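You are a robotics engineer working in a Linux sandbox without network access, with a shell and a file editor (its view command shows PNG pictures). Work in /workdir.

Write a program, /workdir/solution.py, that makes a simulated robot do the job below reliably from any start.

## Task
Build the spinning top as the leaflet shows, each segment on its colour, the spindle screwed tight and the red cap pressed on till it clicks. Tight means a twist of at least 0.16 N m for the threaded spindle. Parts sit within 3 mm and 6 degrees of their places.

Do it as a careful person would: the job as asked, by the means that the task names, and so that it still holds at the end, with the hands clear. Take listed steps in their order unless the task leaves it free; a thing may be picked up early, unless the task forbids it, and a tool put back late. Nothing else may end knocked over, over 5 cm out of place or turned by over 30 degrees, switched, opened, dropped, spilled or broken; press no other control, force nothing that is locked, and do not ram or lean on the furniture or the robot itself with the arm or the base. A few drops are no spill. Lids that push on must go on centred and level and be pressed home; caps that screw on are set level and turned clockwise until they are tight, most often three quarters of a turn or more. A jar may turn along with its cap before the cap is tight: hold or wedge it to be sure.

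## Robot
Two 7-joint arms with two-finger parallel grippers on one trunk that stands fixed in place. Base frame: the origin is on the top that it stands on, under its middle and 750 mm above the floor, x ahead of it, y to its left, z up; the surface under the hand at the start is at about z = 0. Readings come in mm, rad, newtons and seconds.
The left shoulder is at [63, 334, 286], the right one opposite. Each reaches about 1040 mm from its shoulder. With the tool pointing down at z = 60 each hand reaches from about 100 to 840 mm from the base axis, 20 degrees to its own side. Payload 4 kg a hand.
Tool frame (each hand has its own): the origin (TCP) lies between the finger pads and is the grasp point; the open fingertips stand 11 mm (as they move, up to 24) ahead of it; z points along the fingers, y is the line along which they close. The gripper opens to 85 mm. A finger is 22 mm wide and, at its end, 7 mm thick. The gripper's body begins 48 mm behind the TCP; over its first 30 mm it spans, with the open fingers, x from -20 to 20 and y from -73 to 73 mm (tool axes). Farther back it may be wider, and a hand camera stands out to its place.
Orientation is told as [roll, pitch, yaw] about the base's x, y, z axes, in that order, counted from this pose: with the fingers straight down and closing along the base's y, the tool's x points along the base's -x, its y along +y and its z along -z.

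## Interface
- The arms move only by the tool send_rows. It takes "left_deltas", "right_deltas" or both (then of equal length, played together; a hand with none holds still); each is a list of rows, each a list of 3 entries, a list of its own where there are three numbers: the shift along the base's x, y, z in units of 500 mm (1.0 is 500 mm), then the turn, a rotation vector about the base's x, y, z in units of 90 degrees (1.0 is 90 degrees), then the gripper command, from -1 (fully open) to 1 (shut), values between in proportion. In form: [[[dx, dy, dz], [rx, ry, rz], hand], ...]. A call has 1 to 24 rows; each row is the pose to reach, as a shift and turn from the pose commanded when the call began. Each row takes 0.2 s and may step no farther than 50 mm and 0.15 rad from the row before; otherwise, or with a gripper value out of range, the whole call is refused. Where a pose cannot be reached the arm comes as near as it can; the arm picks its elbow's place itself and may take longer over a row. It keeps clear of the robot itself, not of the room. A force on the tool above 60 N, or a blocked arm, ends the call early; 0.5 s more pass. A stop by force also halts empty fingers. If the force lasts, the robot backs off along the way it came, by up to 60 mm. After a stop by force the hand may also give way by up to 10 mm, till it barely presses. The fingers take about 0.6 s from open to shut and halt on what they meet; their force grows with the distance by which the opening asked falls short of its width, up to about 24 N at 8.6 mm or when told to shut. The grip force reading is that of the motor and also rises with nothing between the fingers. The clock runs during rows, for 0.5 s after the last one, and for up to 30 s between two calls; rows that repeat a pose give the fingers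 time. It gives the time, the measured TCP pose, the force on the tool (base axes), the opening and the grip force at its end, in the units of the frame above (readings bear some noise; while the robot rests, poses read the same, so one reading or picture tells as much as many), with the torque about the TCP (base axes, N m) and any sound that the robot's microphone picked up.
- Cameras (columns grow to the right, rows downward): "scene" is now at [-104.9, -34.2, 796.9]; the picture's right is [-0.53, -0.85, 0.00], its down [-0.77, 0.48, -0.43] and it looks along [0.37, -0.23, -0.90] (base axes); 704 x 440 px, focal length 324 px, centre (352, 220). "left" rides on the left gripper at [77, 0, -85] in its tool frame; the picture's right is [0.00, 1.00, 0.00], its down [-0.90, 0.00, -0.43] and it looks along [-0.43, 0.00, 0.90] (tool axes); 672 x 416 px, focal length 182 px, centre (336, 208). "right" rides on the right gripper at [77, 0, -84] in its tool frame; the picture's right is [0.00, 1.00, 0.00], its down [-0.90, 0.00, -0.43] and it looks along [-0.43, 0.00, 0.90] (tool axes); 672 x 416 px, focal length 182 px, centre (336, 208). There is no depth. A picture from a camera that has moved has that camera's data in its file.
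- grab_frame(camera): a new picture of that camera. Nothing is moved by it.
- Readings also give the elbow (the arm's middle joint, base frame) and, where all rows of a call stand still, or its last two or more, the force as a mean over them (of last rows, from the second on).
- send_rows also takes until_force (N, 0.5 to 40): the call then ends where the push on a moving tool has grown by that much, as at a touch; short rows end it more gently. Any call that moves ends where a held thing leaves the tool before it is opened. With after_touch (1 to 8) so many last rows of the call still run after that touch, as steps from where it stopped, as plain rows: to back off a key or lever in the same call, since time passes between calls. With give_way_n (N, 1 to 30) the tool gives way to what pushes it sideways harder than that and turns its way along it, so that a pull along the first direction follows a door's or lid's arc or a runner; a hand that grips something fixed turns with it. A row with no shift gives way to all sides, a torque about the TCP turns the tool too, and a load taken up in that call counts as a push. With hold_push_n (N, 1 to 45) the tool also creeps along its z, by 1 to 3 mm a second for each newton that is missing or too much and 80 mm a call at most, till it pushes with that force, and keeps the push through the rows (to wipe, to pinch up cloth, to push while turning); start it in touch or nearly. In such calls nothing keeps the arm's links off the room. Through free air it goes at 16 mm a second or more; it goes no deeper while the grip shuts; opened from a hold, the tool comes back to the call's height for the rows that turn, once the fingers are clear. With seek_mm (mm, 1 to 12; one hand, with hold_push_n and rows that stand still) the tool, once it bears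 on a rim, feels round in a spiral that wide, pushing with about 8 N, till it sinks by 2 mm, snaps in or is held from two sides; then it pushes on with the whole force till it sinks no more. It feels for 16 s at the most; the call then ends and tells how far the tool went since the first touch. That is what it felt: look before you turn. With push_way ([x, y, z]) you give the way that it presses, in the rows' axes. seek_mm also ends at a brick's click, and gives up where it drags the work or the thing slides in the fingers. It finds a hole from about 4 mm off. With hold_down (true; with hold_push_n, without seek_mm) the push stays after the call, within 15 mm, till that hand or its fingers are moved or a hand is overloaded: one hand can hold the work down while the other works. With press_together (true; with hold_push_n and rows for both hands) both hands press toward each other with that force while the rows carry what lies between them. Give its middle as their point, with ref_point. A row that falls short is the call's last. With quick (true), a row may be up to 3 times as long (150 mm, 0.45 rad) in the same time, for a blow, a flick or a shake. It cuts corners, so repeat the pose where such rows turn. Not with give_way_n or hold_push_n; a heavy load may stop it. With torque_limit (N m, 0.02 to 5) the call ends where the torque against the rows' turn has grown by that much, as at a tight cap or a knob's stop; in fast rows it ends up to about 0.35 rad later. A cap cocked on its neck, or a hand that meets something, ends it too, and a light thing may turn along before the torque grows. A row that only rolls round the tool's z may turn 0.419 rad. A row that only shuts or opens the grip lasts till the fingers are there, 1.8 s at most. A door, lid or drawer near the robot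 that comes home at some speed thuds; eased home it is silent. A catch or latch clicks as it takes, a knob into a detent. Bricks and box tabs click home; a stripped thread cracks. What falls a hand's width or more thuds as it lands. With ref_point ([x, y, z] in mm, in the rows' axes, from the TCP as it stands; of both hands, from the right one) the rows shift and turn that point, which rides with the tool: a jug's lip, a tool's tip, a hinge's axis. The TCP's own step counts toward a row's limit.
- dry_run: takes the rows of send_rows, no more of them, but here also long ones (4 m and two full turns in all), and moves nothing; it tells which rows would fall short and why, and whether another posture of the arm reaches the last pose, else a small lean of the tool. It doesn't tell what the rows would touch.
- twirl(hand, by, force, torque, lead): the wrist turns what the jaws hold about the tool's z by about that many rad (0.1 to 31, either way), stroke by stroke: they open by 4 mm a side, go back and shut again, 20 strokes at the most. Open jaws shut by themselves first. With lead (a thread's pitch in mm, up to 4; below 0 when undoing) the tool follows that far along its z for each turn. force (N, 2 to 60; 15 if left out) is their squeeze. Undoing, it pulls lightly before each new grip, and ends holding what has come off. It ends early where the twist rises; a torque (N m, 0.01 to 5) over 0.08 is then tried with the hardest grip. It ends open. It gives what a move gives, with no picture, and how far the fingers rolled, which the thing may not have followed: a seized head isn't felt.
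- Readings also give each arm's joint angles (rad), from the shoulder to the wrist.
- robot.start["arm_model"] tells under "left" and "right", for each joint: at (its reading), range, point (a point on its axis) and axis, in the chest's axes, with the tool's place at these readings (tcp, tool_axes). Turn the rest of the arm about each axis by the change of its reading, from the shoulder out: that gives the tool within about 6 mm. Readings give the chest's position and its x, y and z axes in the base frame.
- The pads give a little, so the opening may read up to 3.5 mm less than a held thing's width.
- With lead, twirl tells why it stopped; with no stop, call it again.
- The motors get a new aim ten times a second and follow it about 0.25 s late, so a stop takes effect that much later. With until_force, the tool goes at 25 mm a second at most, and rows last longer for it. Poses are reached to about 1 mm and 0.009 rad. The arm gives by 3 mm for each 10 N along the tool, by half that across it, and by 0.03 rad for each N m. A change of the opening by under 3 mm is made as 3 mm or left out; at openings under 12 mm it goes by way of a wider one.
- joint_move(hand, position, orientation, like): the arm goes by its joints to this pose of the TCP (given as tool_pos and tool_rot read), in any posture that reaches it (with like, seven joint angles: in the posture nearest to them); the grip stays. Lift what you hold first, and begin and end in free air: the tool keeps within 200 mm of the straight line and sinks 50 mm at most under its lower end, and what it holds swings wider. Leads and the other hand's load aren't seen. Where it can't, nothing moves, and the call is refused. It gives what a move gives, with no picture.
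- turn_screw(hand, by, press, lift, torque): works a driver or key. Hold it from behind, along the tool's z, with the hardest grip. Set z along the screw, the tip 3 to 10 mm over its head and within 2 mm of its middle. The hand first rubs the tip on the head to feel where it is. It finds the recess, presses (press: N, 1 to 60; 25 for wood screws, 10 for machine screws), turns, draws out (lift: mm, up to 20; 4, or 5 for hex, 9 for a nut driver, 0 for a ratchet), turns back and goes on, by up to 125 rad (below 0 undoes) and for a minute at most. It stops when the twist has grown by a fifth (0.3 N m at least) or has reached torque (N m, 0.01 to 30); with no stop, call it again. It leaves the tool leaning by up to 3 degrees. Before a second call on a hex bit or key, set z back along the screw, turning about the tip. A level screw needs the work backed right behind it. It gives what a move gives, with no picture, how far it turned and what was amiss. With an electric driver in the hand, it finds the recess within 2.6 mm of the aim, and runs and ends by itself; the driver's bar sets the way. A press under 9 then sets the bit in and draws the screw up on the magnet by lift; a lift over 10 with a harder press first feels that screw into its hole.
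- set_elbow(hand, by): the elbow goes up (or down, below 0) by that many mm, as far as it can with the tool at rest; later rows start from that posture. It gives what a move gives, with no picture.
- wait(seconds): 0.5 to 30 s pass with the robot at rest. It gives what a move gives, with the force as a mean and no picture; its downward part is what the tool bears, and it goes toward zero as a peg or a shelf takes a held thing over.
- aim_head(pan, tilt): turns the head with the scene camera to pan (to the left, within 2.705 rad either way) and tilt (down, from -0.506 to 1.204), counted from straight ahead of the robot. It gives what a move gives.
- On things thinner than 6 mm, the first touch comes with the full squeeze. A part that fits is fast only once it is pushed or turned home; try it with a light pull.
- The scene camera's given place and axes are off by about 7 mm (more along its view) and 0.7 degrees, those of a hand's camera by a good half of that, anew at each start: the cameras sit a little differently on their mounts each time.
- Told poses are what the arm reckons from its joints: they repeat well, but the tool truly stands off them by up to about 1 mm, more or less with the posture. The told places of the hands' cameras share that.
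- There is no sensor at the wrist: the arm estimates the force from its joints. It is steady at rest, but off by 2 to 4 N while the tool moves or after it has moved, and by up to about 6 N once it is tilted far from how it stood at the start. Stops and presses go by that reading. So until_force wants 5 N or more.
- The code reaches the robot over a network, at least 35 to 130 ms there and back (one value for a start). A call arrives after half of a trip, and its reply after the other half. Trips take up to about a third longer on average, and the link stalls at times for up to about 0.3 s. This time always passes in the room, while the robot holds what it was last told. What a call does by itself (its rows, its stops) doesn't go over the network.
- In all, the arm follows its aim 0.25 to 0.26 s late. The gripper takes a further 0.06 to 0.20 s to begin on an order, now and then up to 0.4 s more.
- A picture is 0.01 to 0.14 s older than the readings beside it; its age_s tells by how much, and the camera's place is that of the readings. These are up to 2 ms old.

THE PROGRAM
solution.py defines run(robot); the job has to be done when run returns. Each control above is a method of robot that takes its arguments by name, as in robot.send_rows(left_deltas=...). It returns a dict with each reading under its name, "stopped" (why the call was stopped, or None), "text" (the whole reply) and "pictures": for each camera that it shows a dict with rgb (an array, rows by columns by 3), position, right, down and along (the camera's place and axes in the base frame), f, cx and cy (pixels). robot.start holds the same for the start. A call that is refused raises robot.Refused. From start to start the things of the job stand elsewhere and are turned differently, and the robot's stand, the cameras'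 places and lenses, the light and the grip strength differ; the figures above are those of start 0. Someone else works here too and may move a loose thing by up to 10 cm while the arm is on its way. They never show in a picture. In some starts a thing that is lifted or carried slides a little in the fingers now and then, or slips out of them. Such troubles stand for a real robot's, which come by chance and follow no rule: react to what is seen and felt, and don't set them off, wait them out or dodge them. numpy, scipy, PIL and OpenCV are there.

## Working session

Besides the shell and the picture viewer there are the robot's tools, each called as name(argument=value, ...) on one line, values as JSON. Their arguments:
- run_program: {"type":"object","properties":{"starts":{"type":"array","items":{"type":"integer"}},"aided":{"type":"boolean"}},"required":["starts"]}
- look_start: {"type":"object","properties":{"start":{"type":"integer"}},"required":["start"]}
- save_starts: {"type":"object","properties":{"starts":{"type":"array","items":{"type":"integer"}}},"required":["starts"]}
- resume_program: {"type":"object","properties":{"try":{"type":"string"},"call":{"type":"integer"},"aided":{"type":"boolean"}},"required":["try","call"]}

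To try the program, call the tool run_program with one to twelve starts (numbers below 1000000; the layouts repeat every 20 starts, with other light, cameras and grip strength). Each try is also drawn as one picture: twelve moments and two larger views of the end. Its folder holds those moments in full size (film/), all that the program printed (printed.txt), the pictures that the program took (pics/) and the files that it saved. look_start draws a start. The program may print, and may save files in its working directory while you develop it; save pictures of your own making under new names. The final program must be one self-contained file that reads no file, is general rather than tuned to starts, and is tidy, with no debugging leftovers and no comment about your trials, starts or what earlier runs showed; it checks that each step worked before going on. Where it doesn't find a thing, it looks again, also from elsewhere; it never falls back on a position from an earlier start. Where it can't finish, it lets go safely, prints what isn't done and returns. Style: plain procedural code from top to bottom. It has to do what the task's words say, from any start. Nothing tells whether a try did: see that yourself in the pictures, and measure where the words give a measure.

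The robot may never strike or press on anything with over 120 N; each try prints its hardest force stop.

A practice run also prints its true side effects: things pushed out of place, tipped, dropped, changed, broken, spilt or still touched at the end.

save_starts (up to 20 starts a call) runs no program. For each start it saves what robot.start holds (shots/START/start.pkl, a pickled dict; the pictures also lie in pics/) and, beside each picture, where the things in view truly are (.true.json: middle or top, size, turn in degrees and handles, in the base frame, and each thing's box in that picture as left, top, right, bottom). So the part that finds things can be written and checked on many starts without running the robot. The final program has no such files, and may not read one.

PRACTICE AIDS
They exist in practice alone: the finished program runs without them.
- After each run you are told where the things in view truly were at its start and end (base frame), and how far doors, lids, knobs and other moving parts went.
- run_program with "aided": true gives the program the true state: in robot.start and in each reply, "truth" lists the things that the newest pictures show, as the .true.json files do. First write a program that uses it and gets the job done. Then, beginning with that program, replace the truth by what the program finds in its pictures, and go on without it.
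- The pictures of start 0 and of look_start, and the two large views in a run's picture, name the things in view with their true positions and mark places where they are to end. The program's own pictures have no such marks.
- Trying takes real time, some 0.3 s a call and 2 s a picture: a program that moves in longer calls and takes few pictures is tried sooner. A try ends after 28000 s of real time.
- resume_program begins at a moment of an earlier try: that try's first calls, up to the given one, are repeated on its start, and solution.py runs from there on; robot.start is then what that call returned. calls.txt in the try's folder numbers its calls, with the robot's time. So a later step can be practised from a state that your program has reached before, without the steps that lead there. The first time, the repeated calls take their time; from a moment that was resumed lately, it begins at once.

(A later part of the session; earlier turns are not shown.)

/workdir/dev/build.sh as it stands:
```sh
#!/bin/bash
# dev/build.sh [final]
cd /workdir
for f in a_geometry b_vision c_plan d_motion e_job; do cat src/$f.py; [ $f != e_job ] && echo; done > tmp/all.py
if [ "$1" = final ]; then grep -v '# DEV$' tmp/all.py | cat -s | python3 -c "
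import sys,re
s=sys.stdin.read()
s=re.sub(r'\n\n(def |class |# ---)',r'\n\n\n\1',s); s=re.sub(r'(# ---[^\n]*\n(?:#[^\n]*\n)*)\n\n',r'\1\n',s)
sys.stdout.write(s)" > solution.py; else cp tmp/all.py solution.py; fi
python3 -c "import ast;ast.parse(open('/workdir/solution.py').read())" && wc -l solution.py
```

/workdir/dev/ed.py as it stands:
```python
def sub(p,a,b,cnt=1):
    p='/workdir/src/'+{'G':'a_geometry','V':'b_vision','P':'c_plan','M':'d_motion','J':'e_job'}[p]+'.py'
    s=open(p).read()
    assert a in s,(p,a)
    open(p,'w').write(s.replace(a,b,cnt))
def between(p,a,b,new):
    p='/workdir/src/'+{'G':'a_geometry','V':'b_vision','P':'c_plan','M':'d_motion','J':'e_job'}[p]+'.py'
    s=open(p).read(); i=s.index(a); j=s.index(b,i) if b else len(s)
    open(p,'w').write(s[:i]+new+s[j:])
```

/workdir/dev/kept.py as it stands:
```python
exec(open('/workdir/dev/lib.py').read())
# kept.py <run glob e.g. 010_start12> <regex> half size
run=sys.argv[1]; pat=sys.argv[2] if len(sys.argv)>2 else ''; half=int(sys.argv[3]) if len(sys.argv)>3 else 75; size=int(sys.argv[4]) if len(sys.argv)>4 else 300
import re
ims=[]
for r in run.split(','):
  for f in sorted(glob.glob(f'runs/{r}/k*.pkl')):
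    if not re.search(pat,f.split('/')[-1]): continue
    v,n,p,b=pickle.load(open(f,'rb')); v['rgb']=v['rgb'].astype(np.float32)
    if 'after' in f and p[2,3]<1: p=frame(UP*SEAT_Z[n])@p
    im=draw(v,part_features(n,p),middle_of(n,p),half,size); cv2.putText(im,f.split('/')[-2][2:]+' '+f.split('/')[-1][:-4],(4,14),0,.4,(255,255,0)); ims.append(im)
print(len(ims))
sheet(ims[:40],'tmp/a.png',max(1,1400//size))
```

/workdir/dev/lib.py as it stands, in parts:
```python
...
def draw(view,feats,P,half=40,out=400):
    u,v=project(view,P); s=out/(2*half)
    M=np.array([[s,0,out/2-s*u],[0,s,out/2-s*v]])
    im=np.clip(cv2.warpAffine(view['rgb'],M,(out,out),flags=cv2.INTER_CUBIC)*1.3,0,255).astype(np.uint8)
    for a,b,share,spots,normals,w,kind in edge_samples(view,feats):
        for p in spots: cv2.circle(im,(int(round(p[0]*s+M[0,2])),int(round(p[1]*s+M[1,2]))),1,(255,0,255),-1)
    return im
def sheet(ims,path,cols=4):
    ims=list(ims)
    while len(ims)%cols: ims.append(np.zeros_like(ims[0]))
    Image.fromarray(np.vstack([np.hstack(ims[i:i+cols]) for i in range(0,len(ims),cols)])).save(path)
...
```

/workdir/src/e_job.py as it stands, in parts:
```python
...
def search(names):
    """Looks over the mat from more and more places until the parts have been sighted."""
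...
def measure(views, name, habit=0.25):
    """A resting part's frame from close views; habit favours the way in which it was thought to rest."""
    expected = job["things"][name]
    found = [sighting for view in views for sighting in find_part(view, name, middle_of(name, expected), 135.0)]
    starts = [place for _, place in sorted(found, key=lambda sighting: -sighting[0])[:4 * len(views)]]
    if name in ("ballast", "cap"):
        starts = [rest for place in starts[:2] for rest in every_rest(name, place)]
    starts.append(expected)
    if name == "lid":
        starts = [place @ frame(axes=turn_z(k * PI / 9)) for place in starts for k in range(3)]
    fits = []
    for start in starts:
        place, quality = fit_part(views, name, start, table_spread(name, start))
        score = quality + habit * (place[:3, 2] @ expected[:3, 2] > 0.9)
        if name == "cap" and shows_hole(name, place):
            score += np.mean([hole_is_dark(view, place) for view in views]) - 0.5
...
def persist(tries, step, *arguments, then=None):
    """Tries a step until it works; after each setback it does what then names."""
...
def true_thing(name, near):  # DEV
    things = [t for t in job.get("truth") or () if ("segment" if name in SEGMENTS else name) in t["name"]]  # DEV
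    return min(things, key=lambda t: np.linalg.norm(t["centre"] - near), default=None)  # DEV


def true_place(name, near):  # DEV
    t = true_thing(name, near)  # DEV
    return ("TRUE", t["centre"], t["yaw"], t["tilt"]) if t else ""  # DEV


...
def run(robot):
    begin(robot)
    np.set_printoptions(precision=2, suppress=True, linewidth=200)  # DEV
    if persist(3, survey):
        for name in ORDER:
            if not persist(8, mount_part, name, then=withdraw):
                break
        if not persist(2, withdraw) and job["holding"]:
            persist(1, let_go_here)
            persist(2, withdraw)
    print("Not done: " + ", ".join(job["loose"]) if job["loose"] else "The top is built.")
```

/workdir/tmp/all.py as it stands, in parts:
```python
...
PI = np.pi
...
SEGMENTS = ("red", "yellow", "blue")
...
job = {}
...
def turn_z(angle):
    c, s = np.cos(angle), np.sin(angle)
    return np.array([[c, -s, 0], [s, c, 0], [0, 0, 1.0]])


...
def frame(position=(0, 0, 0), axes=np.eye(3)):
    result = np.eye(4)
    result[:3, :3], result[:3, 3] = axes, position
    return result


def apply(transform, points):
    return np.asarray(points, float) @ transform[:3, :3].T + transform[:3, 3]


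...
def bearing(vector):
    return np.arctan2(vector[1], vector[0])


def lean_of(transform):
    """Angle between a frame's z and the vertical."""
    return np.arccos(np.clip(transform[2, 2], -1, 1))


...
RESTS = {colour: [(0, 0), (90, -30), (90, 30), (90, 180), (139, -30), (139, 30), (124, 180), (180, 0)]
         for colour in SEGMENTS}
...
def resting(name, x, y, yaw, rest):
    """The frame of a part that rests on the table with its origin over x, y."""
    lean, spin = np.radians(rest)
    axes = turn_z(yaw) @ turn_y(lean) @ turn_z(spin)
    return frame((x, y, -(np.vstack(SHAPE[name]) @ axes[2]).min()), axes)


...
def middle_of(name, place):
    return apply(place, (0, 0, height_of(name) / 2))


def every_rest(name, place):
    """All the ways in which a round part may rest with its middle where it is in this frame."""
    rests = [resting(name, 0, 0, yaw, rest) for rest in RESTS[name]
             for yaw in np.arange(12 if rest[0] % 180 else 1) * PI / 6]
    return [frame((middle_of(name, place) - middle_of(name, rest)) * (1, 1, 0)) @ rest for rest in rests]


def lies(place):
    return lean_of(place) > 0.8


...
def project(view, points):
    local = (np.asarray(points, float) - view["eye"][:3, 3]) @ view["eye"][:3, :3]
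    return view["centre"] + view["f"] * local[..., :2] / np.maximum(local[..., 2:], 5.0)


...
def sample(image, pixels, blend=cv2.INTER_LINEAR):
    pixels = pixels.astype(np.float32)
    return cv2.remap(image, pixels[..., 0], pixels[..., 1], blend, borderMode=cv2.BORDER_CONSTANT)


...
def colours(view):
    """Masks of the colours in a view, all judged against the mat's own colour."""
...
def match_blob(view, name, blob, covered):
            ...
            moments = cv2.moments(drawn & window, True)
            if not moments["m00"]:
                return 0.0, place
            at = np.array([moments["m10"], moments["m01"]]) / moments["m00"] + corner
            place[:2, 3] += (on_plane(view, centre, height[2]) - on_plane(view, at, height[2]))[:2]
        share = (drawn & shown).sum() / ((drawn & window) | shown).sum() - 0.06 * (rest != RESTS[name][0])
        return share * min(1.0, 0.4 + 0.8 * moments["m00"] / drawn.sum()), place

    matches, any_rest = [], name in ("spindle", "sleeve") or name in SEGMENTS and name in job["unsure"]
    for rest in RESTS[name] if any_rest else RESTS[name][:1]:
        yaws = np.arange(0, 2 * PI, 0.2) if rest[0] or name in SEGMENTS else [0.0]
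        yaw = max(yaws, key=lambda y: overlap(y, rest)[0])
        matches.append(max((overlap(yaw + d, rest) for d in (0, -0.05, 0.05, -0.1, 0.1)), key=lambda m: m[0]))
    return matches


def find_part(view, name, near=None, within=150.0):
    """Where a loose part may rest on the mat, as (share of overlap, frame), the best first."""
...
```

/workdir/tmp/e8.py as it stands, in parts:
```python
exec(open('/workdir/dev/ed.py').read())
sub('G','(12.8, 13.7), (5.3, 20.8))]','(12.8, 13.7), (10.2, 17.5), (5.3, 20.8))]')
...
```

View /workdir/tmp/a.png

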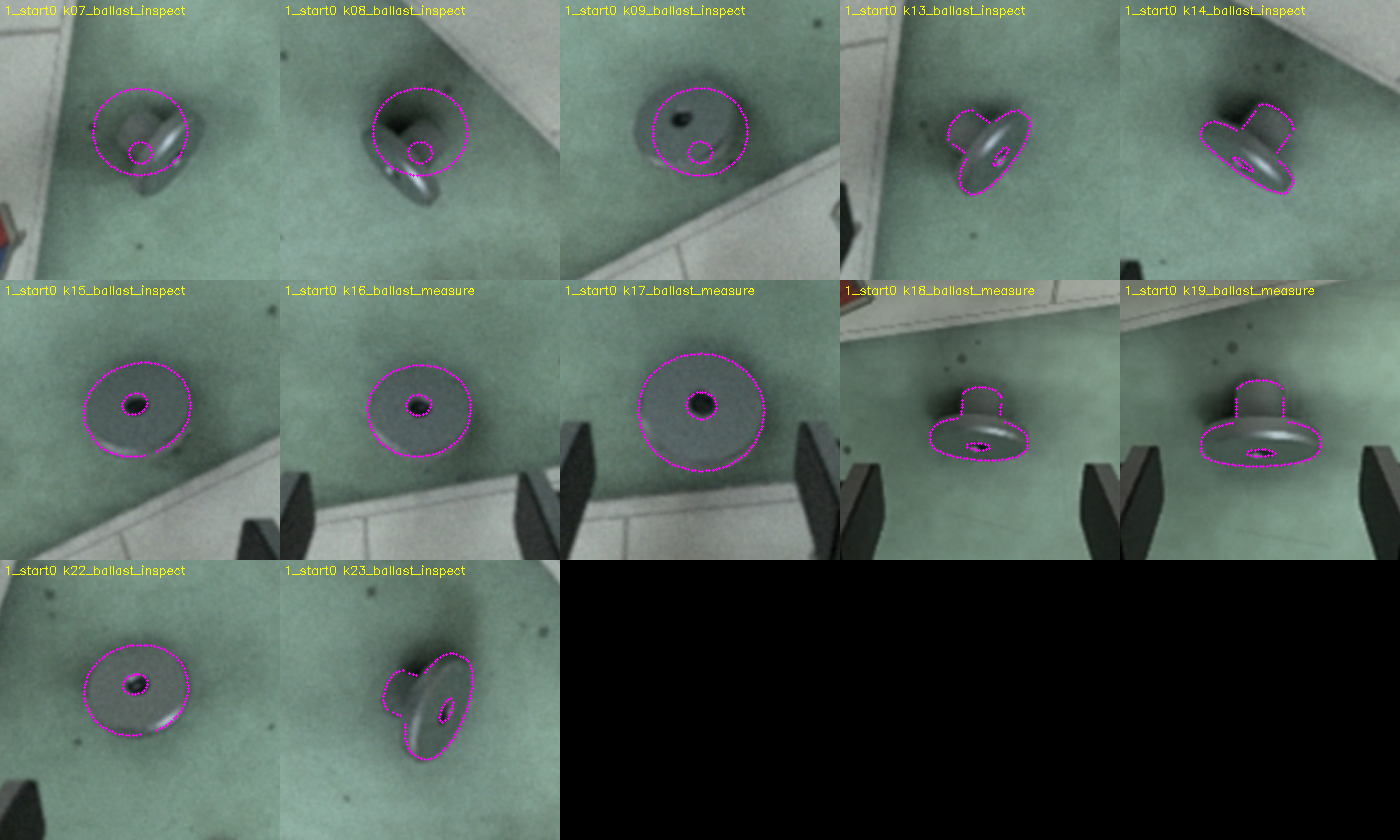

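```bash
cd /workdir && cat > tmp/t6.py <<'E'
exec(open('/workdir/dev/lib.py').read())
def log(*a): print(*a)
def keep(*a): pass
def load(run,ids):
    K=[pickle.load(open(glob.glob('runs/%s/k%02d_*'%(run,i))[0],'rb')) for i in ids]
    return [dict(k[0],rgb=k[0]['rgb'].astype(np.float32)) for k in K],K[0]
ims=[]
for run,ids in (('021_start0',[7,8,9]),('021_start0',[13,14,15]),('021_start0',[22,23,24]),('020_start2',[27,28,29])):
    views,K=load(run,ids)
    job.update(K[3]); job.update(things={'ballast':K[2]},unsure={'ballast'},sightings=[],mistakes=[],loose=['ballast'],reading={'clock':0})
    print(true_place('ballast',K[2][:3,3]))
    for v in views:
        print([(round(s,2),middle_of('ballast',p).round()) for s,p in find_part(v,'ballast',K[2][:3,3],135)])
        m=colours(v)['grey']; w=dict(v,rgb=v['rgb']*(1+m[...,None]*np.float32((.8,0,0))))
        ims.append(draw(w,[],middle_of('ballast',K[2]),60,230))
sheet(ims,'tmp/a.png',6)
E
python3 tmp/t6.py
```

```text
('TRUE', [411.0, -58.0, 15.0], -160.0, 124)
[(np.float64(0.37), array([411., -51.,  13.]))]
[(np.float64(0.39), array([407., -67.,  13.]))]
[]
('TRUE', [411.0, -58.0, 15.0], -160.0, 124)
[(np.float64(0.4), array([413., -49.,  13.]))]
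[(np.float64(0.39), array([406., -63.,  13.]))]
[]
('TRUE', [383.0, -33.0, 15.0], -134.0, 124)
[(np.float64(0.89), array([385., -31.,  13.]))]
[]
[(np.float64(0.45), array([393., -36.,  13.]))]
('TRUE', [331.0, 209.0, 14.0], 43.0, 123)
[(np.float64(0.49), array([329., 198.,  13.]))]
[(np.float64(0.83), array([327., 206.,  13.]))]
[]
```

View /workdir/tmp/a.png

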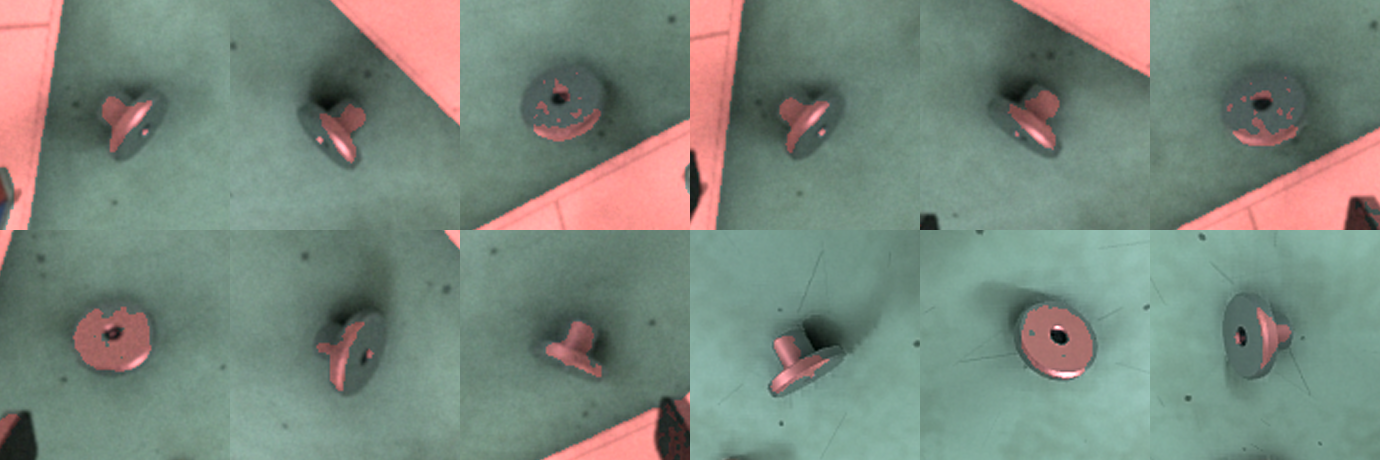

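```bash
cd /workdir && python3 - <<'E'
exec(open('/workdir/dev/ed.py').read())
between('G','''def every_rest(name, place):''','''

def lies''','''def every_rest(name, middle):
    """All the ways in which a round part may rest with its middle over a point."""
    rests = [resting(name, 0, 0, yaw, rest) for rest in RESTS[name]
             for yaw in np.arange(12 if rest[0] % 180 else 1) * PI / 6]
    return [frame((middle - middle_of(name, rest)) * (1, 1, 0)) @ rest for rest in rests]
''')
sub('J','''        starts = [rest for place in starts[:2] for rest in every_rest(name, place)]
''','''        middles = [middle_of(name, place) for place in starts[:2]]
        if len(views) > 1:
            middles += [middle_of(name, expected), np.mean(middles + [middle_of(name, expected)], axis=0)]
        starts = [rest for middle in middles for rest in every_rest(name, middle)]
''')
sub('V','''name in ("spindle", "sleeve") or name in SEGMENTS and name in job["unsure"]''','''name in ("spindle", "sleeve") or name in job["unsure"]''')
sub('J','persist(8, mount_part','persist(12, mount_part')
E
dev/build.sh; python3 tmp/t6.py;  python3 dev/t_all.py ballast runs/019_* runs/02[01]_*;  python3 dev/t_all.py cap runs/019_* runs/02[01]_*; python3 dev/kept.py 021_start3,021_start7,021_start0 'sleeve_(measure|grip)' 40 230
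```

```text
1829 solution.py
('TRUE', [411.0, -58.0, 15.0], -160.0, 124)
[(np.float64(0.45), array([416., -60.,  14.])), (np.float64(0.37), array([411., -51.,  13.]))]
[(np.float64(0.47), array([415., -62.,  14.])), (np.float64(0.39), array([407., -67.,  13.]))]
[]
('TRUE', [411.0, -58.0, 15.0], -160.0, 124)
[(np.float64(0.47), array([417., -59.,  14.])), (np.float64(0.4), array([413., -49.,  13.]))]
[(np.float64(0.49), array([415., -61.,  14.])), (np.float64(0.39), array([406., -63.,  13.]))]
[(np.float64(0.4), array([415., -64.,  14.]))]
('TRUE', [383.0, -33.0, 15.0], -134.0, 124)
[(np.float64(0.89), array([385., -31.,  13.])), (np.float64(0.76), array([382., -34.,  14.]))]
[(np.float64(0.37), array([384., -35.,  14.]))]
[(np.float64(0.58), array([384., -32.,  14.])), (np.float64(0.45), array([393., -36.,  13.]))]
('TRUE', [331.0, 209.0, 14.0], 43.0, 123)
[(np.float64(0.63), array([328., 208.,  14.])), (np.float64(0.49), array([329., 198.,  13.]))]
[(np.float64(0.83), array([327., 206.,  13.])), (np.float64(0.79), array([333., 210.,  14.]))]
[]
runs/021_start0/k17_ballast_measure.pkl [412.78 -61.21  14.08] 123.0 [411.0, -58.0, 15.0] 124
ballast 64 1.15
runs/021_start0/k127_cap_measure.pkl [ 241.07 -641.16   10.4 ] 0.0 [239.0, -639.0, 11.0] 0
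runs/021_start0/k142_cap_measure.pkl [ 439.33 -624.82   10.4 ] 0.0 [433.0, -629.0, 13.0] 90
runs/021_start7/k122_cap_measure.pkl [ 218.63 -199.87   12.8 ] 90.0 [219.0, -208.0, 12.0] 146
cap 44 1.76
28
```

View /workdir/tmp/a.png

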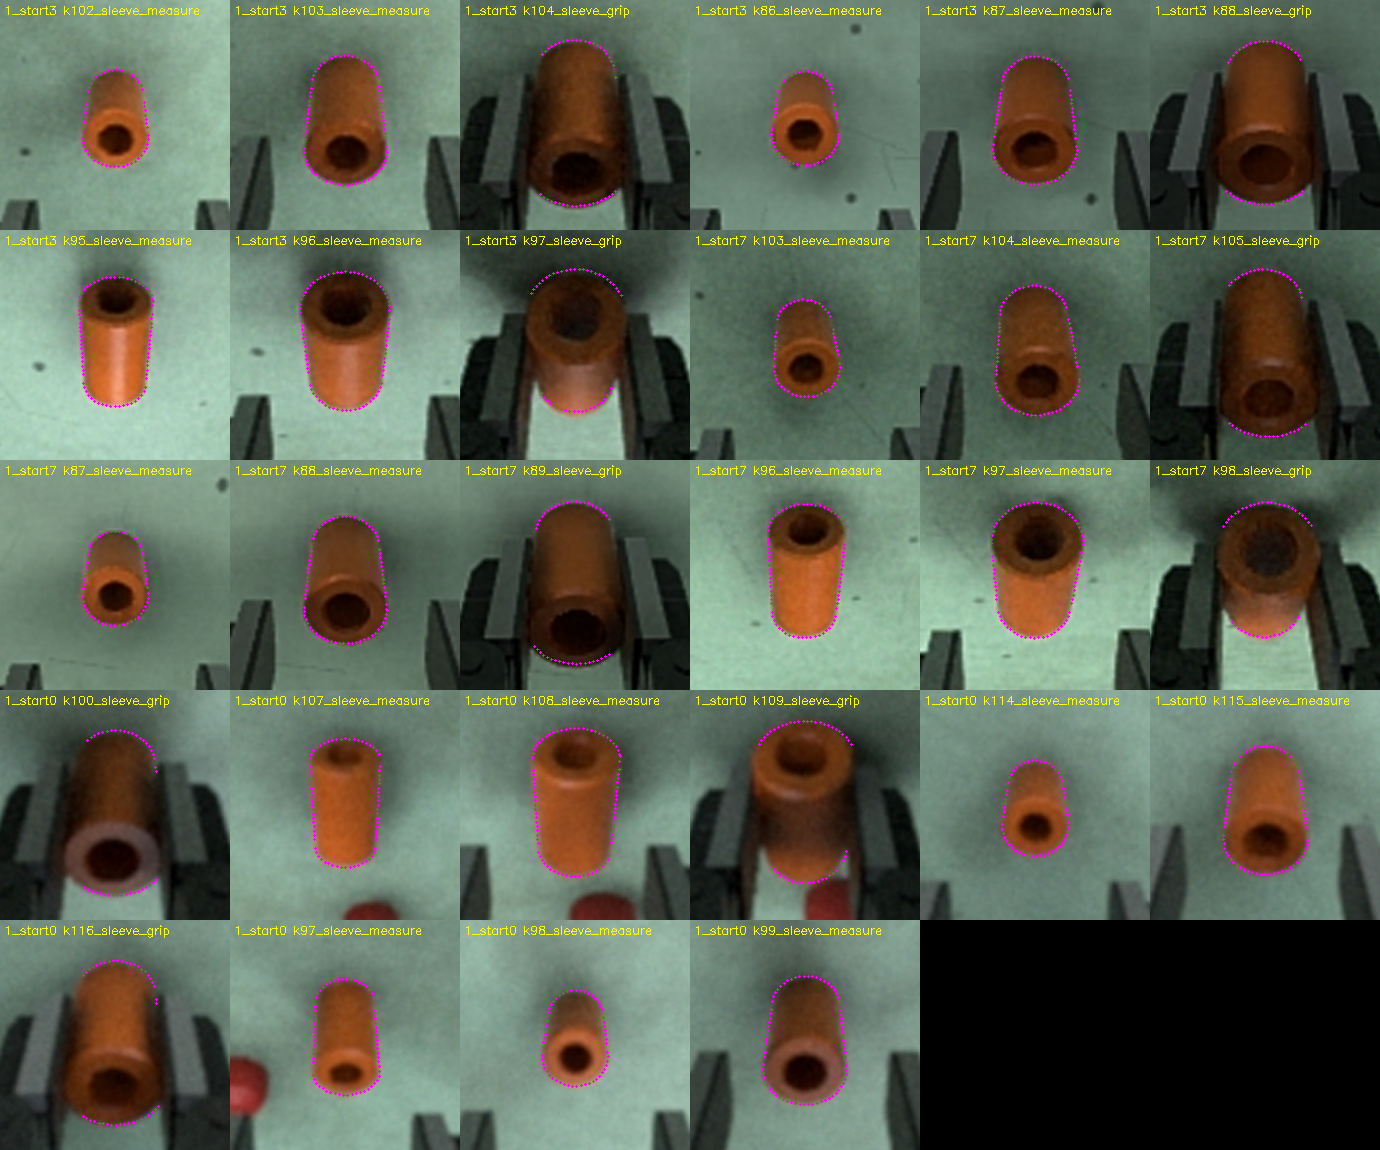

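```bash
cd /workdir && cat > tmp/t7.py <<'E'
exec(open('/workdir/dev/lib.py').read())
rows=[]; tiles={0:[],180:[]}
for f in sorted(glob.glob('runs/0[12]*/k*_sleeve_measure.pkl')+glob.glob('runs/0[12]*/k*_sleeve_inspect.pkl'),key=lambda f:(f.split('/')[1],int(f.split('/')[2][1:].split('_')[0]))):
    v,n,p,b=pickle.load(open(f,'rb')); v['rgb']=v['rgb'].astype(np.float32)
    if not isinstance(b,dict) or not b.get('truth') or lean_of(p)>0.1: continue
    job.update(b); t=true_thing('sleeve',p[:3,3])
    if t is None or t['tilt'] not in (0,180) or np.linalg.norm(t['centre']-middle_of(n,p))>4: continue
    top=apply(p,(0,0,38)); e=v['eye'][:3,3]-top; d=np.linalg.norm(e); az=bearing(e)
    g=np.stack(np.meshgrid(np.arange(-13,13,.2),np.arange(-13,13,.2),[0.]),-1)[:,:,0]@turn_z(az).T+top
    im=sample(v['rgb'],project(v,g),cv2.INTER_CUBIC); im=np.clip(im*200/np.percentile(im[...,0],90),0,255).astype(np.uint8)
    cv2.putText(im,'%s %d'%(f.split('/')[1][1:].replace('_start','s'),d),(2,10),0,.35,(255,255,255))
    tiles[t['tilt']].append((d,im))
print({k:len(v) for k,v in tiles.items()})
A=[im for d,im in tiles[180]][:20]; A+=[A[0]*0]*(20-len(A))
B=[im for d,im in tiles[0]]; B=B[-24:]+B[:-24][::3]
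sheet(A+B[:50],'tmp/a.png',10)
E
python3 tmp/t7.py
```

```text
{0: 57, 180: 17}
```

View /workdir/tmp/a.png

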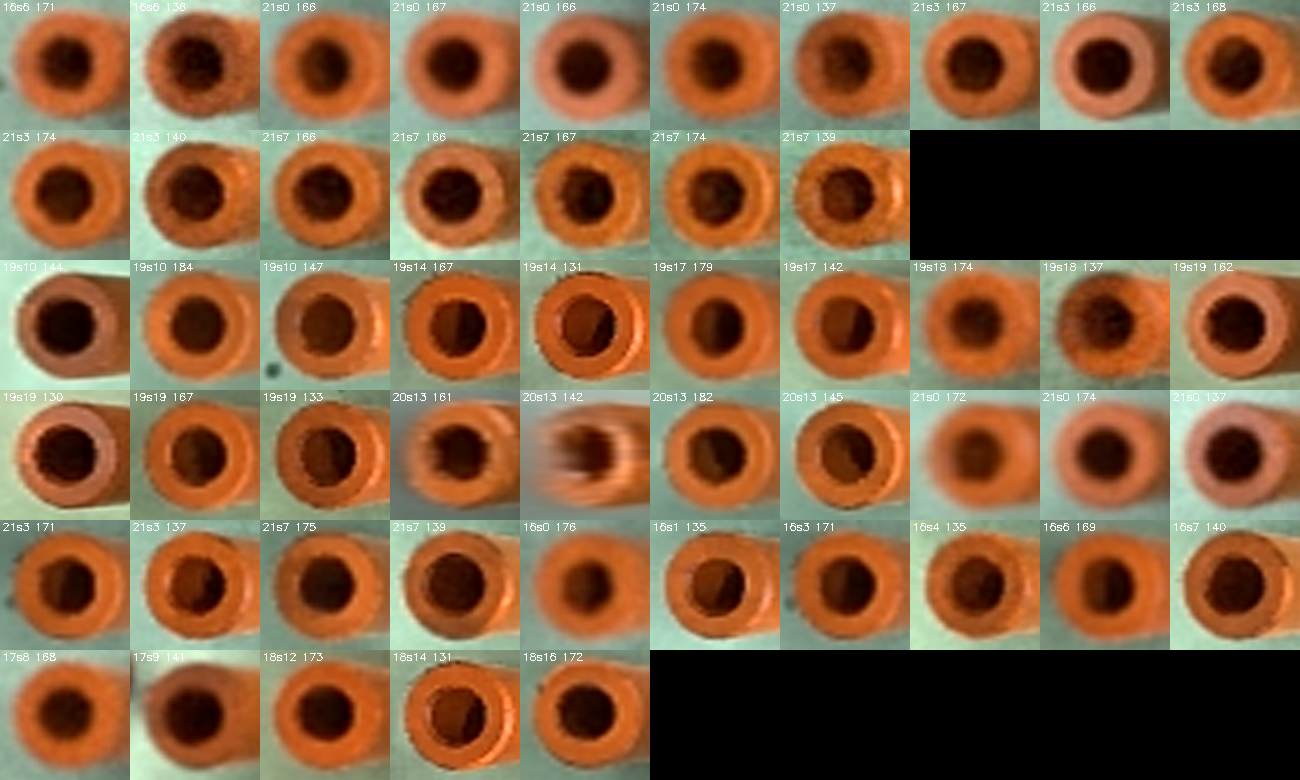

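```bash
cd /workdir && sed -i 's/^TIP = .*/TIP = ()  # DEV/' src/e_job.py && dev/build.sh && rm -rf tmp/src_ctx6a && cp -r src tmp/src_ctx6a && cat > dev/sum.py <<'E'
# sum.py run-prefix : one line per try from its log
import sys,glob,re
for r in sorted(glob.glob('/workdir/runs/%s_*'%sys.argv[1]),key=lambda r:int(r.split('start')[-1])):
    try: L=open(r+'/log.txt').read().splitlines()
    except OSError: continue
    plans=[l.split()[1] for l in L if l.startswith('plan')]
    tw=[re.search(r'\[\((-?[\d.]+), ([\d.]+)\)',l) for l in L if l.startswith('  twirl')]
    print(r.split('/')[-1],'plans',len(plans),'seek',sum('  seek' in l for l in L),'over',sum('  over' in l for l in L),'slid',sum('SLID' in l for l in L),'dry',sum('  dry' in l for l in L),'tips',sum('  tips' in l for l in L),
      'twirl',[m.group(1) if m else '-' for m in tw],'heard',sorted(set(re.findall(r"'heard', '([^']*)'",'\n'.join(L)))),[l[8:] for l in L if l.startswith('SETBACK')])
E
```

```text
1829 solution.py
```

run_program(starts=[20,21,22,23,24,25,26,27,28,29,30,31], aided=true)

```text
start 20: the program ran to its end; ended at 701 s after 374 calls; force stops 0; side effects: none; picture: runs/022_start20/film.png
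truly, at the start (base frame, mm): ballast weight middle [348.0, -49.0, 13.0], turned 8.0 degrees; colour segment middle [109.0, 35.0, 10.0], turned 129.0 degrees; colour segment middle [283.0, 63.0, 10.0], turned 38.0 degrees; colour segment middle [93.0, -158.0, 10.0], turned 132.0 degrees; dome lid middle [347.0, -358.0, 18.0], turned 121.0 degrees; grip sleeve middle [179.0, -634.0, 19.0], turned -9.0 degrees; threaded spindle middle [487.0, -425.0, 10.0], turned -148.0 degrees; end cap middle [239.0, -639.0, 11.0], turned 13.0 degrees; leaflet middle [550.0, -91.0, 133.0], turned -88.0 degrees; spinning top body middle [293.0, -190.0, 62.0], turned -90.0 degrees
truly, at the end (base frame, mm): ballast weight middle [293.0, -189.0, 68.0], turned 128.0 degrees; colour segment middle [293.0, -219.0, 74.0], turned -90.0 degrees; colour segment middle [319.0, -174.0, 74.0], turned 30.0 degrees; colour segment middle [267.0, -174.0, 74.0], turned 150.0 degrees; dome lid middle [293.0, -190.0, 86.0], turned -90.0 degrees; grip sleeve middle [293.0, -191.0, 139.0], turned -137.0 degrees; threaded spindle middle [293.0, -190.0, 137.0], turned -80.0 degrees; end cap middle [293.0, -190.0, 172.0], turned -135.0 degrees
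The top is built.

start 21: the program ran to its end; ended at 927 s after 503 calls; force stops 0; side effects: none; picture: runs/022_start21/film.png
truly, at the start (base frame, mm): ballast weight middle [259.0, 285.0, 13.0], turned -94.0 degrees; colour segment middle [343.0, 124.0, 10.0], turned 68.0 degrees; colour segment middle [353.0, 206.0, 10.0], turned 100.0 degrees; colour segment middle [79.0, 75.0, 10.0], turned 80.0 degrees; dome lid middle [249.0, -194.0, 18.0], turned -48.0 degrees; grip sleeve middle [186.0, 37.0, 19.0], turned -27.0 degrees; threaded spindle middle [419.0, -372.0, 10.0], turned -29.0 degrees; end cap middle [186.0, -395.0, 11.0], turned -60.0 degrees; leaflet middle [550.0, -47.0, 133.0], turned -85.0 degrees; spinning top body middle [293.0, -40.0, 62.0], turned -90.0 degrees
truly, at the end (base frame, mm): ballast weight middle [293.0, -39.0, 68.0], turned 133.0 degrees; colour segment middle [294.0, -70.0, 74.0], turned -91.0 degrees; colour segment middle [319.0, -25.0, 74.0], turned 29.0 degrees; colour segment middle [268.0, -24.0, 74.0], turned 150.0 degrees; dome lid middle [293.0, -40.0, 86.0], turned 90.0 degrees; grip sleeve middle [293.0, -40.0, 139.0], turned -160.0 degrees; threaded spindle middle [293.0, -40.0, 137.0], turned 76.0 degrees; end cap middle [293.0, -40.0, 172.0], turned 50.0 degrees; wafer cone middle [387.0, -782.0, 49.0], turned -90.0 degrees; wafer rim middle [277.0, -765.0, 9.0], turned -98.0 degrees
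Setback: the yellow does not go down into its seat
Setback: the yellow does not go down into its seat
The top is built.

start 22: the program ran to its end; ended at 706 s after 350 calls; force stops 0; side effects: none; picture: runs/022_start22/film.png
truly, at the start (base frame, mm): ballast weight middle [387.0, 185.0, 13.0], turned -157.0 degrees; colour segment middle [422.0, 286.0, 10.0], turned 49.0 degrees; colour segment middle [185.0, 346.0, 10.0], turned -138.0 degrees; colour segment middle [62.0, 122.0, 10.0], turned -140.0 degrees; dome lid middle [338.0, -146.0, 18.0], turned -53.0 degrees; grip sleeve middle [284.0, 114.0, 19.0], turned 17.0 degrees; threaded spindle middle [106.0, -106.0, 10.0], turned 26.0 degrees; end cap middle [366.0, -344.0, 11.0], turned 107.0 degrees; leaflet middle [537.0, -25.0, 133.0], turned -90.0 degrees; spinning top body middle [293.0, 10.0, 62.0], turned -90.0 degrees
truly, at the end (base frame, mm): ballast weight middle [293.0, 10.0, 68.0], turned -61.0 degrees; colour segment middle [293.0, -20.0, 74.0], turned -90.0 degrees; colour segment middle [319.0, 24.0, 74.0], turned 30.0 degrees; colour segment middle [267.0, 25.0, 74.0], turned 150.0 degrees; dome lid middle [293.0, 10.0, 86.0], turned 30.0 degrees; grip sleeve middle [293.0, 9.0, 139.0], turned 4.0 degrees; threaded spindle middle [293.0, 10.0, 137.0], turned -55.0 degrees; end cap middle [293.0, 10.0, 172.0], turned -45.0 degrees; wafer cone middle [387.0, -732.0, 49.0], turned -90.0 degrees; wafer rim middle [277.0, -715.0, 9.0], turned -98.0 degrees; wafer cone middle [387.0, -800.0, 49.0], turned -90.0 degrees
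The top is built.

start 23: the program ran to its end; ended at 816 s after 432 calls; force stops 0; side effects: none; picture: runs/022_start23/film.png
truly, at the start (base frame, mm): ballast weight middle [324.0, 330.0, 13.0], turned -86.0 degrees; colour segment middle [137.0, 471.0, 10.0], turned 44.0 degrees; colour segment middle [187.0, 141.0, 10.0], turned 20.0 degrees; colour segment middle [315.0, 244.0, 10.0], turned -23.0 degrees; dome lid middle [306.0, -64.0, 18.0], turned -68.0 degrees; grip sleeve middle [237.0, -177.0, 19.0], turned -92.0 degrees; threaded spindle middle [180.0, -20.0, 10.0], turned -165.0 degrees; end cap middle [171.0, -276.0, 11.0], turned 59.0 degrees; spinning top body middle [293.0, 110.0, 62.0], turned -90.0 degrees; leaflet middle [574.0, 147.0, 133.0], turned -86.0 degrees
truly, at the end (base frame, mm): ballast weight middle [293.0, 110.0, 68.0], turned 14.0 degrees; colour segment middle [292.0, 80.0, 74.0], turned -90.0 degrees; colour segment middle [319.0, 124.0, 74.0], turned 29.0 degrees; colour segment middle [268.0, 125.0, 74.0], turned 149.0 degrees; dome lid middle [293.0, 110.0, 86.0], turned -151.0 degrees; grip sleeve middle [294.0, 109.0, 139.0], turned 44.0 degrees; threaded spindle middle [293.0, 110.0, 137.0], turned 38.0 degrees; end cap middle [293.0, 110.0, 172.0], turned 27.0 degrees; wafer cone middle [387.0, -632.0, 49.0], turned -90.0 degrees; wafer rim middle [277.0, -615.0, 9.0], turned -98.0 degrees; wafer cone middle [387.0, -700.0, 49.0], turned -90.0 degrees; wooden cone stand middle [387.0, -700.0, 33.0], turned -90.0 degrees; wafer cone middle [387.0, -768.0, 49.0], turned -90.0 degrees
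The top is built.

start 24: the program ran to its end; ended at 1113 s after 705 calls; force stops 0; side effects: none; picture: runs/022_start24/film.png
truly, at the start (base frame, mm): ballast weight middle [326.0, 278.0, 13.0], turned 11.0 degrees; colour segment middle [412.0, 384.0, 10.0], turned 122.0 degrees; colour segment middle [192.0, 333.0, 10.0], turned 115.0 degrees; colour segment middle [125.0, 121.0, 10.0], turned -114.0 degrees; dome lid middle [250.0, -51.0, 18.0], turned 117.0 degrees; grip sleeve middle [274.0, -170.0, 19.0], turned -9.0 degrees; threaded spindle middle [302.0, -301.0, 10.0], turned -143.0 degrees; end cap middle [347.0, -227.0, 11.0], turned -62.0 degrees; leaflet middle [518.0, 49.0, 133.0], turned -77.0 degrees; spinning top body middle [243.0, 110.0, 62.0], turned -90.0 degrees
truly, at the end (base frame, mm): ballast weight middle [243.0, 110.0, 68.0], turned 151.0 degrees; colour segment middle [242.0, 80.0, 74.0], turned -91.0 degrees; colour segment middle [269.0, 124.0, 74.0], turned 29.0 degrees; colour segment middle [218.0, 125.0, 74.0], turned 149.0 degrees; dome lid middle [243.0, 110.0, 86.0], turned -91.0 degrees; grip sleeve middle [243.0, 109.0, 139.0], turned 89.0 degrees; threaded spindle middle [243.0, 110.0, 137.0], turned -165.0 degrees; end cap middle [243.0, 110.0, 172.0], turned 77.0 degrees; wafer cone middle [337.0, -632.0, 49.0], turned -90.0 degrees; wafer cone middle [337.0, -700.0, 49.0], turned -90.0 degrees; wafer rim middle [227.0, -615.0, 9.0], turned -98.0 degrees; wooden cone stand middle [337.0, -700.0, 33.0], turned -90.0 degrees; wafer cone middle [337.0, -768.0, 49.0], turned -90.0 degrees
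Setback: the yellow slipped out of the fingers
Setback: the lid slipped out of the fingers
Setback: the sleeve slipped out of the fingers
The top is built.

start 25: the program ran to its end; ended at 1019 s after 516 calls; force stops 0; side effects: none; picture: runs/022_start25/film.png
truly, at the start (base frame, mm): ballast weight middle [379.0, 275.0, 13.0], turned -48.0 degrees; colour segment middle [249.0, 312.0, 10.0], turned -143.0 degrees; colour segment middle [405.0, 391.0, 10.0], turned -120.0 degrees; colour segment middle [263.0, 455.0, 10.0], turned -52.0 degrees; dome lid middle [373.0, -49.0, 18.0], turned -18.0 degrees; grip sleeve middle [246.0, -148.0, 19.0], turned -13.0 degrees; threaded spindle middle [160.0, 68.0, 10.0], turned -56.0 degrees; end cap middle [364.0, -172.0, 11.0], turned 160.0 degrees; spinning top body middle [293.0, 110.0, 62.0], turned -90.0 degrees; leaflet middle [576.0, 101.0, 133.0], turned -93.0 degrees
truly, at the end (base frame, mm): ballast weight middle [293.0, 109.0, 68.0], turned 20.0 degrees; colour segment middle [293.0, 80.0, 74.0], turned -89.0 degrees; colour segment middle [319.0, 124.0, 74.0], turned 30.0 degrees; colour segment middle [267.0, 124.0, 74.0], turned 150.0 degrees; dome lid middle [293.0, 110.0, 86.0], turned -90.0 degrees; grip sleeve middle [293.0, 109.0, 139.0], turned -131.0 degrees; threaded spindle middle [293.0, 110.0, 137.0], turned -51.0 degrees; end cap middle [293.0, 110.0, 172.0], turned -22.0 degrees; wafer cone middle [387.0, -632.0, 49.0], turned -90.0 degrees; wafer rim middle [277.0, -615.0, 9.0], turned -98.0 degrees; wafer cone middle [387.0, -700.0, 49.0], turned -90.0 degrees; wooden cone stand middle [387.0, -700.0, 33.0], turned -90.0 degrees; wafer cone middle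 [387.0, -768.0, 49.0], turned -90.0 degrees
Setback: the ballast slipped out of the fingers
The top is built.

start 26: the program ran to its end; ended at 819 s after 429 calls; force stops 0; side effects: none; picture: runs/022_start26/film.png
truly, at the start (base frame, mm): ballast weight middle [170.0, 300.0, 13.0], turned 121.0 degrees; colour segment middle [329.0, 473.0, 10.0], turned 143.0 degrees; colour segment middle [95.0, 197.0, 10.0], turned -172.0 degrees; colour segment middle [298.0, 255.0, 10.0], turned 95.0 degrees; dome lid middle [528.0, -287.0, 18.0], turned -90.0 degrees; grip sleeve middle [325.0, -168.0, 19.0], turned -143.0 degrees; threaded spindle middle [219.0, -21.0, 10.0], turned 111.0 degrees; end cap middle [246.0, -141.0, 11.0], turned -32.0 degrees; leaflet middle [518.0, 162.0, 133.0], turned -79.0 degrees; spinning top body middle [293.0, 60.0, 62.0], turned -90.0 degrees
truly, at the end (base frame, mm): ballast weight middle [294.0, 60.0, 68.0], turned 152.0 degrees; colour segment middle [294.0, 31.0, 74.0], turned -91.0 degrees; colour segment middle [319.0, 76.0, 74.0], turned 30.0 degrees; colour segment middle [268.0, 76.0, 74.0], turned 151.0 degrees; dome lid middle [293.0, 60.0, 86.0], turned 30.0 degrees; grip sleeve middle [293.0, 61.0, 139.0], turned -2.0 degrees; threaded spindle middle [293.0, 60.0, 137.0], turned 37.0 degrees; end cap middle [293.0, 60.0, 172.0], turned 101.0 degrees; wafer cone middle [387.0, -682.0, 49.0], turned -90.0 degrees; wafer rim middle [277.0, -665.0, 9.0], turned -98.0 degrees; wafer cone middle [387.0, -750.0, 49.0], turned -90.0 degrees; wooden cone stand middle [387.0, -750.0, 33.0], turned -90.0 degrees; wafer cone middle [387.0, -818.0, 49.0], turned -90.0 degrees
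The top is built.

start 27: the program ran to its end; ended at 848 s after 455 calls; force stops 0; side effects: none; picture: runs/022_start27/film.png
truly, at the start (base frame, mm): ballast weight middle [273.0, 209.0, 13.0], turned -172.0 degrees; colour segment middle [173.0, 201.0, 10.0], turned -148.0 degrees; colour segment middle [275.0, 311.0, 10.0], turned 57.0 degrees; colour segment middle [225.0, 419.0, 10.0], turned 60.0 degrees; dome lid middle [129.0, -113.0, 18.0], turned 115.0 degrees; grip sleeve middle [257.0, -250.0, 19.0], turned 111.0 degrees; threaded spindle middle [346.0, -83.0, 10.0], turned -22.0 degrees; end cap middle [148.0, -309.0, 11.0], turned 69.0 degrees; leaflet middle [516.0, 62.0, 133.0], turned -89.0 degrees; spinning top body middle [243.0, 60.0, 62.0], turned -90.0 degrees
truly, at the end (base frame, mm): ballast weight middle [243.0, 59.0, 68.0], turned 55.0 degrees; colour segment middle [244.0, 30.0, 74.0], turned -90.0 degrees; colour segment middle [269.0, 74.0, 74.0], turned 30.0 degrees; colour segment middle [218.0, 75.0, 74.0], turned 150.0 degrees; dome lid middle [243.0, 60.0, 86.0], turned -90.0 degrees; grip sleeve middle [244.0, 60.0, 139.0], turned -122.0 degrees; threaded spindle middle [243.0, 60.0, 137.0], turned 66.0 degrees; end cap middle [243.0, 60.0, 172.0], turned 117.0 degrees; wafer cone middle [337.0, -682.0, 49.0], turned -90.0 degrees; wafer cone middle [337.0, -750.0, 49.0], turned -90.0 degrees; wafer rim middle [227.0, -665.0, 9.0], turned -98.0 degrees; wooden cone stand middle [337.0, -750.0, 33.0], turned -90.0 degrees; wafer cone middle [337.0, -818.0, 49.0], turned -90.0 degrees
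The top is built.

start 28: the program ran to its end; ended at 792 s after 383 calls; force stops 0; side effects: none; picture: runs/022_start28/film.png
truly, at the start (base frame, mm): ballast weight middle [174.0, 323.0, 13.0], turned -120.0 degrees; colour segment middle [103.0, 465.0, 10.0], turned -158.0 degrees; colour segment middle [315.0, 362.0, 10.0], turned -135.0 degrees; colour segment middle [259.0, -27.0, 10.0], turned -140.0 degrees; dome lid middle [65.0, -170.0, 18.0], turned -84.0 degrees; grip sleeve middle [209.0, 49.0, 19.0], turned -123.0 degrees; threaded spindle middle [307.0, -180.0, 10.0], turned -56.0 degrees; end cap middle [288.0, -251.0, 11.0], turned 5.0 degrees; leaflet middle [495.0, 186.0, 133.0], turned -94.0 degrees; spinning top body middle [243.0, 160.0, 62.0], turned -90.0 degrees
truly, at the end (base frame, mm): ballast weight middle [243.0, 160.0, 68.0], turned 3.0 degrees; colour segment middle [243.0, 130.0, 74.0], turned -89.0 degrees; colour segment middle [269.0, 174.0, 74.0], turned 30.0 degrees; colour segment middle [217.0, 174.0, 74.0], turned 149.0 degrees; dome lid middle [243.0, 160.0, 86.0], turned 90.0 degrees; grip sleeve middle [243.0, 160.0, 139.0], turned 34.0 degrees; threaded spindle middle [243.0, 160.0, 137.0], turned 71.0 degrees; end cap middle [243.0, 160.0, 172.0], turned 144.0 degrees; wafer cone middle [337.0, -582.0, 49.0], turned -90.0 degrees; wafer cone middle [337.0, -650.0, 49.0], turned -90.0 degrees; wafer rim middle [227.0, -565.0, 9.0], turned -98.0 degrees; wooden cone stand middle [337.0, -650.0, 33.0], turned -90.0 degrees; wafer cone middle [337.0, -718.0, 49.0], turned -90.0 degrees
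The top is built.

start 29: the program ran to its end; ended at 993 s after 553 calls; force stops 0; side effects: none; picture: runs/022_start29/film.png
truly, at the start (base frame, mm): ballast weight middle [65.0, 133.0, 13.0], turned 54.0 degrees; colour segment middle [164.0, 82.0, 10.0], turned -86.0 degrees; colour segment middle [305.0, 254.0, 10.0], turned 103.0 degrees; colour segment middle [486.0, 245.0, 10.0], turned -118.0 degrees; dome lid middle [164.0, -134.0, 18.0], turned -147.0 degrees; grip sleeve middle [361.0, -269.0, 19.0], turned -37.0 degrees; threaded spindle middle [291.0, -120.0, 10.0], turned 138.0 degrees; end cap middle [306.0, -257.0, 11.0], turned -91.0 degrees; leaflet middle [566.0, -28.0, 133.0], turned -90.0 degrees; spinning top body middle [293.0, 10.0, 62.0], turned -90.0 degrees
truly, at the end (base frame, mm): ballast weight middle [292.0, 10.0, 68.0], turned 16.0 degrees; colour segment middle [292.0, -20.0, 74.0], turned -90.0 degrees; colour segment middle [318.0, 25.0, 74.0], turned 30.0 degrees; colour segment middle [267.0, 25.0, 74.0], turned 150.0 degrees; dome lid middle [293.0, 10.0, 86.0], turned 30.0 degrees; grip sleeve middle [293.0, 10.0, 139.0], turned 177.0 degrees; threaded spindle middle [293.0, 10.0, 137.0], turned 62.0 degrees; end cap middle [293.0, 10.0, 172.0], turned 29.0 degrees; wafer cone middle [387.0, -732.0, 49.0], turned -90.0 degrees; wafer rim middle [277.0, -715.0, 9.0], turned -98.0 degrees; wafer cone middle [387.0, -800.0, 49.0], turned -90.0 degrees
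Setback: the ballast slipped out of the fingers
Setback: the sleeve slipped out of the fingers
The top is built.

start 30: the program ran to its end; ended at 916 s after 489 calls; force stops 0; side effects: none; picture: runs/022_start30/film.png
truly, at the start (base frame, mm): ballast weight middle [22.0, 174.0, 13.0], turned 8.0 degrees; colour segment middle [259.0, 217.0, 10.0], turned -3.0 degrees; colour segment middle [132.0, 235.0, 10.0], turned -70.0 degrees; colour segment middle [203.0, 102.0, 10.0], turned -90.0 degrees; dome lid middle [264.0, -422.0, 18.0], turned -169.0 degrees; grip sleeve middle [-68.0, -240.0, 19.0], turned 8.0 degrees; threaded spindle middle [102.0, -126.0, 10.0], turned -97.0 degrees; end cap middle [184.0, -286.0, 11.0], turned 52.0 degrees; leaflet middle [418.0, 40.0, 133.0], turned -96.0 degrees
truly, at the end (base frame, mm): ballast weight middle [142.0, 10.0, 69.0], turned 134.0 degrees; colour segment middle [141.0, -20.0, 75.0], turned -92.0 degrees; colour segment middle [169.0, 24.0, 75.0], turned 27.0 degrees; colour segment middle [118.0, 26.0, 75.0], turned 148.0 degrees; dome lid middle [143.0, 10.0, 86.0], turned 88.0 degrees; grip sleeve middle [143.0, 10.0, 139.0], turned 113.0 degrees; threaded spindle middle [143.0, 10.0, 137.0], turned 126.0 degrees; end cap middle [143.0, 10.0, 172.0], turned -5.0 degrees; wafer cone middle [237.0, -732.0, 49.0], turned -90.0 degrees; wafer cone middle [237.0, -800.0, 49.0], turned -90.0 degrees; wafer rim middle [127.0, -715.0, 9.0], turned -98.0 degrees; wooden cone stand middle [237.0, -800.0, 33.0], turned -90.0 degrees
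Setback: there is no free spot for the spindle
The top is built.

start 31: the program ran to its end; ended at 850 s after 449 calls; force stops 0; side effects: none; picture: runs/022_start31/film.png
truly, at the start (base frame, mm): ballast weight middle [389.0, -21.0, 13.0], turned 178.0 degrees; colour segment middle [203.0, 286.0, 10.0], turned -56.0 degrees; colour segment middle [211.0, 130.0, 10.0], turned -167.0 degrees; colour segment middle [306.0, 61.0, 10.0], turned 171.0 degrees; dome lid middle [48.0, -180.0, 18.0], turned 140.0 degrees; grip sleeve middle [309.0, -280.0, 19.0], turned -6.0 degrees; threaded spindle middle [372.0, -342.0, 10.0], turned -106.0 degrees; end cap middle [395.0, -121.0, 11.0], turned -117.0 degrees; leaflet middle [547.0, -87.0, 133.0], turned -86.0 degrees; spinning top body middle [293.0, -90.0, 62.0], turned -90.0 degrees
truly, at the end (base frame, mm): ballast weight middle [294.0, -90.0, 68.0], turned -140.0 degrees; colour segment middle [294.0, -120.0, 74.0], turned -90.0 degrees; colour segment middle [320.0, -76.0, 74.0], turned 30.0 degrees; colour segment middle [267.0, -75.0, 74.0], turned 150.0 degrees; dome lid middle [293.0, -90.0, 86.0], turned -90.0 degrees; grip sleeve middle [293.0, -90.0, 139.0], turned 176.0 degrees; threaded spindle middle [293.0, -90.0, 137.0], turned 33.0 degrees; end cap middle [293.0, -90.0, 172.0], turned -37.0 degrees
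Setback: the sleeve slipped out of the fingers
The top is built.
```

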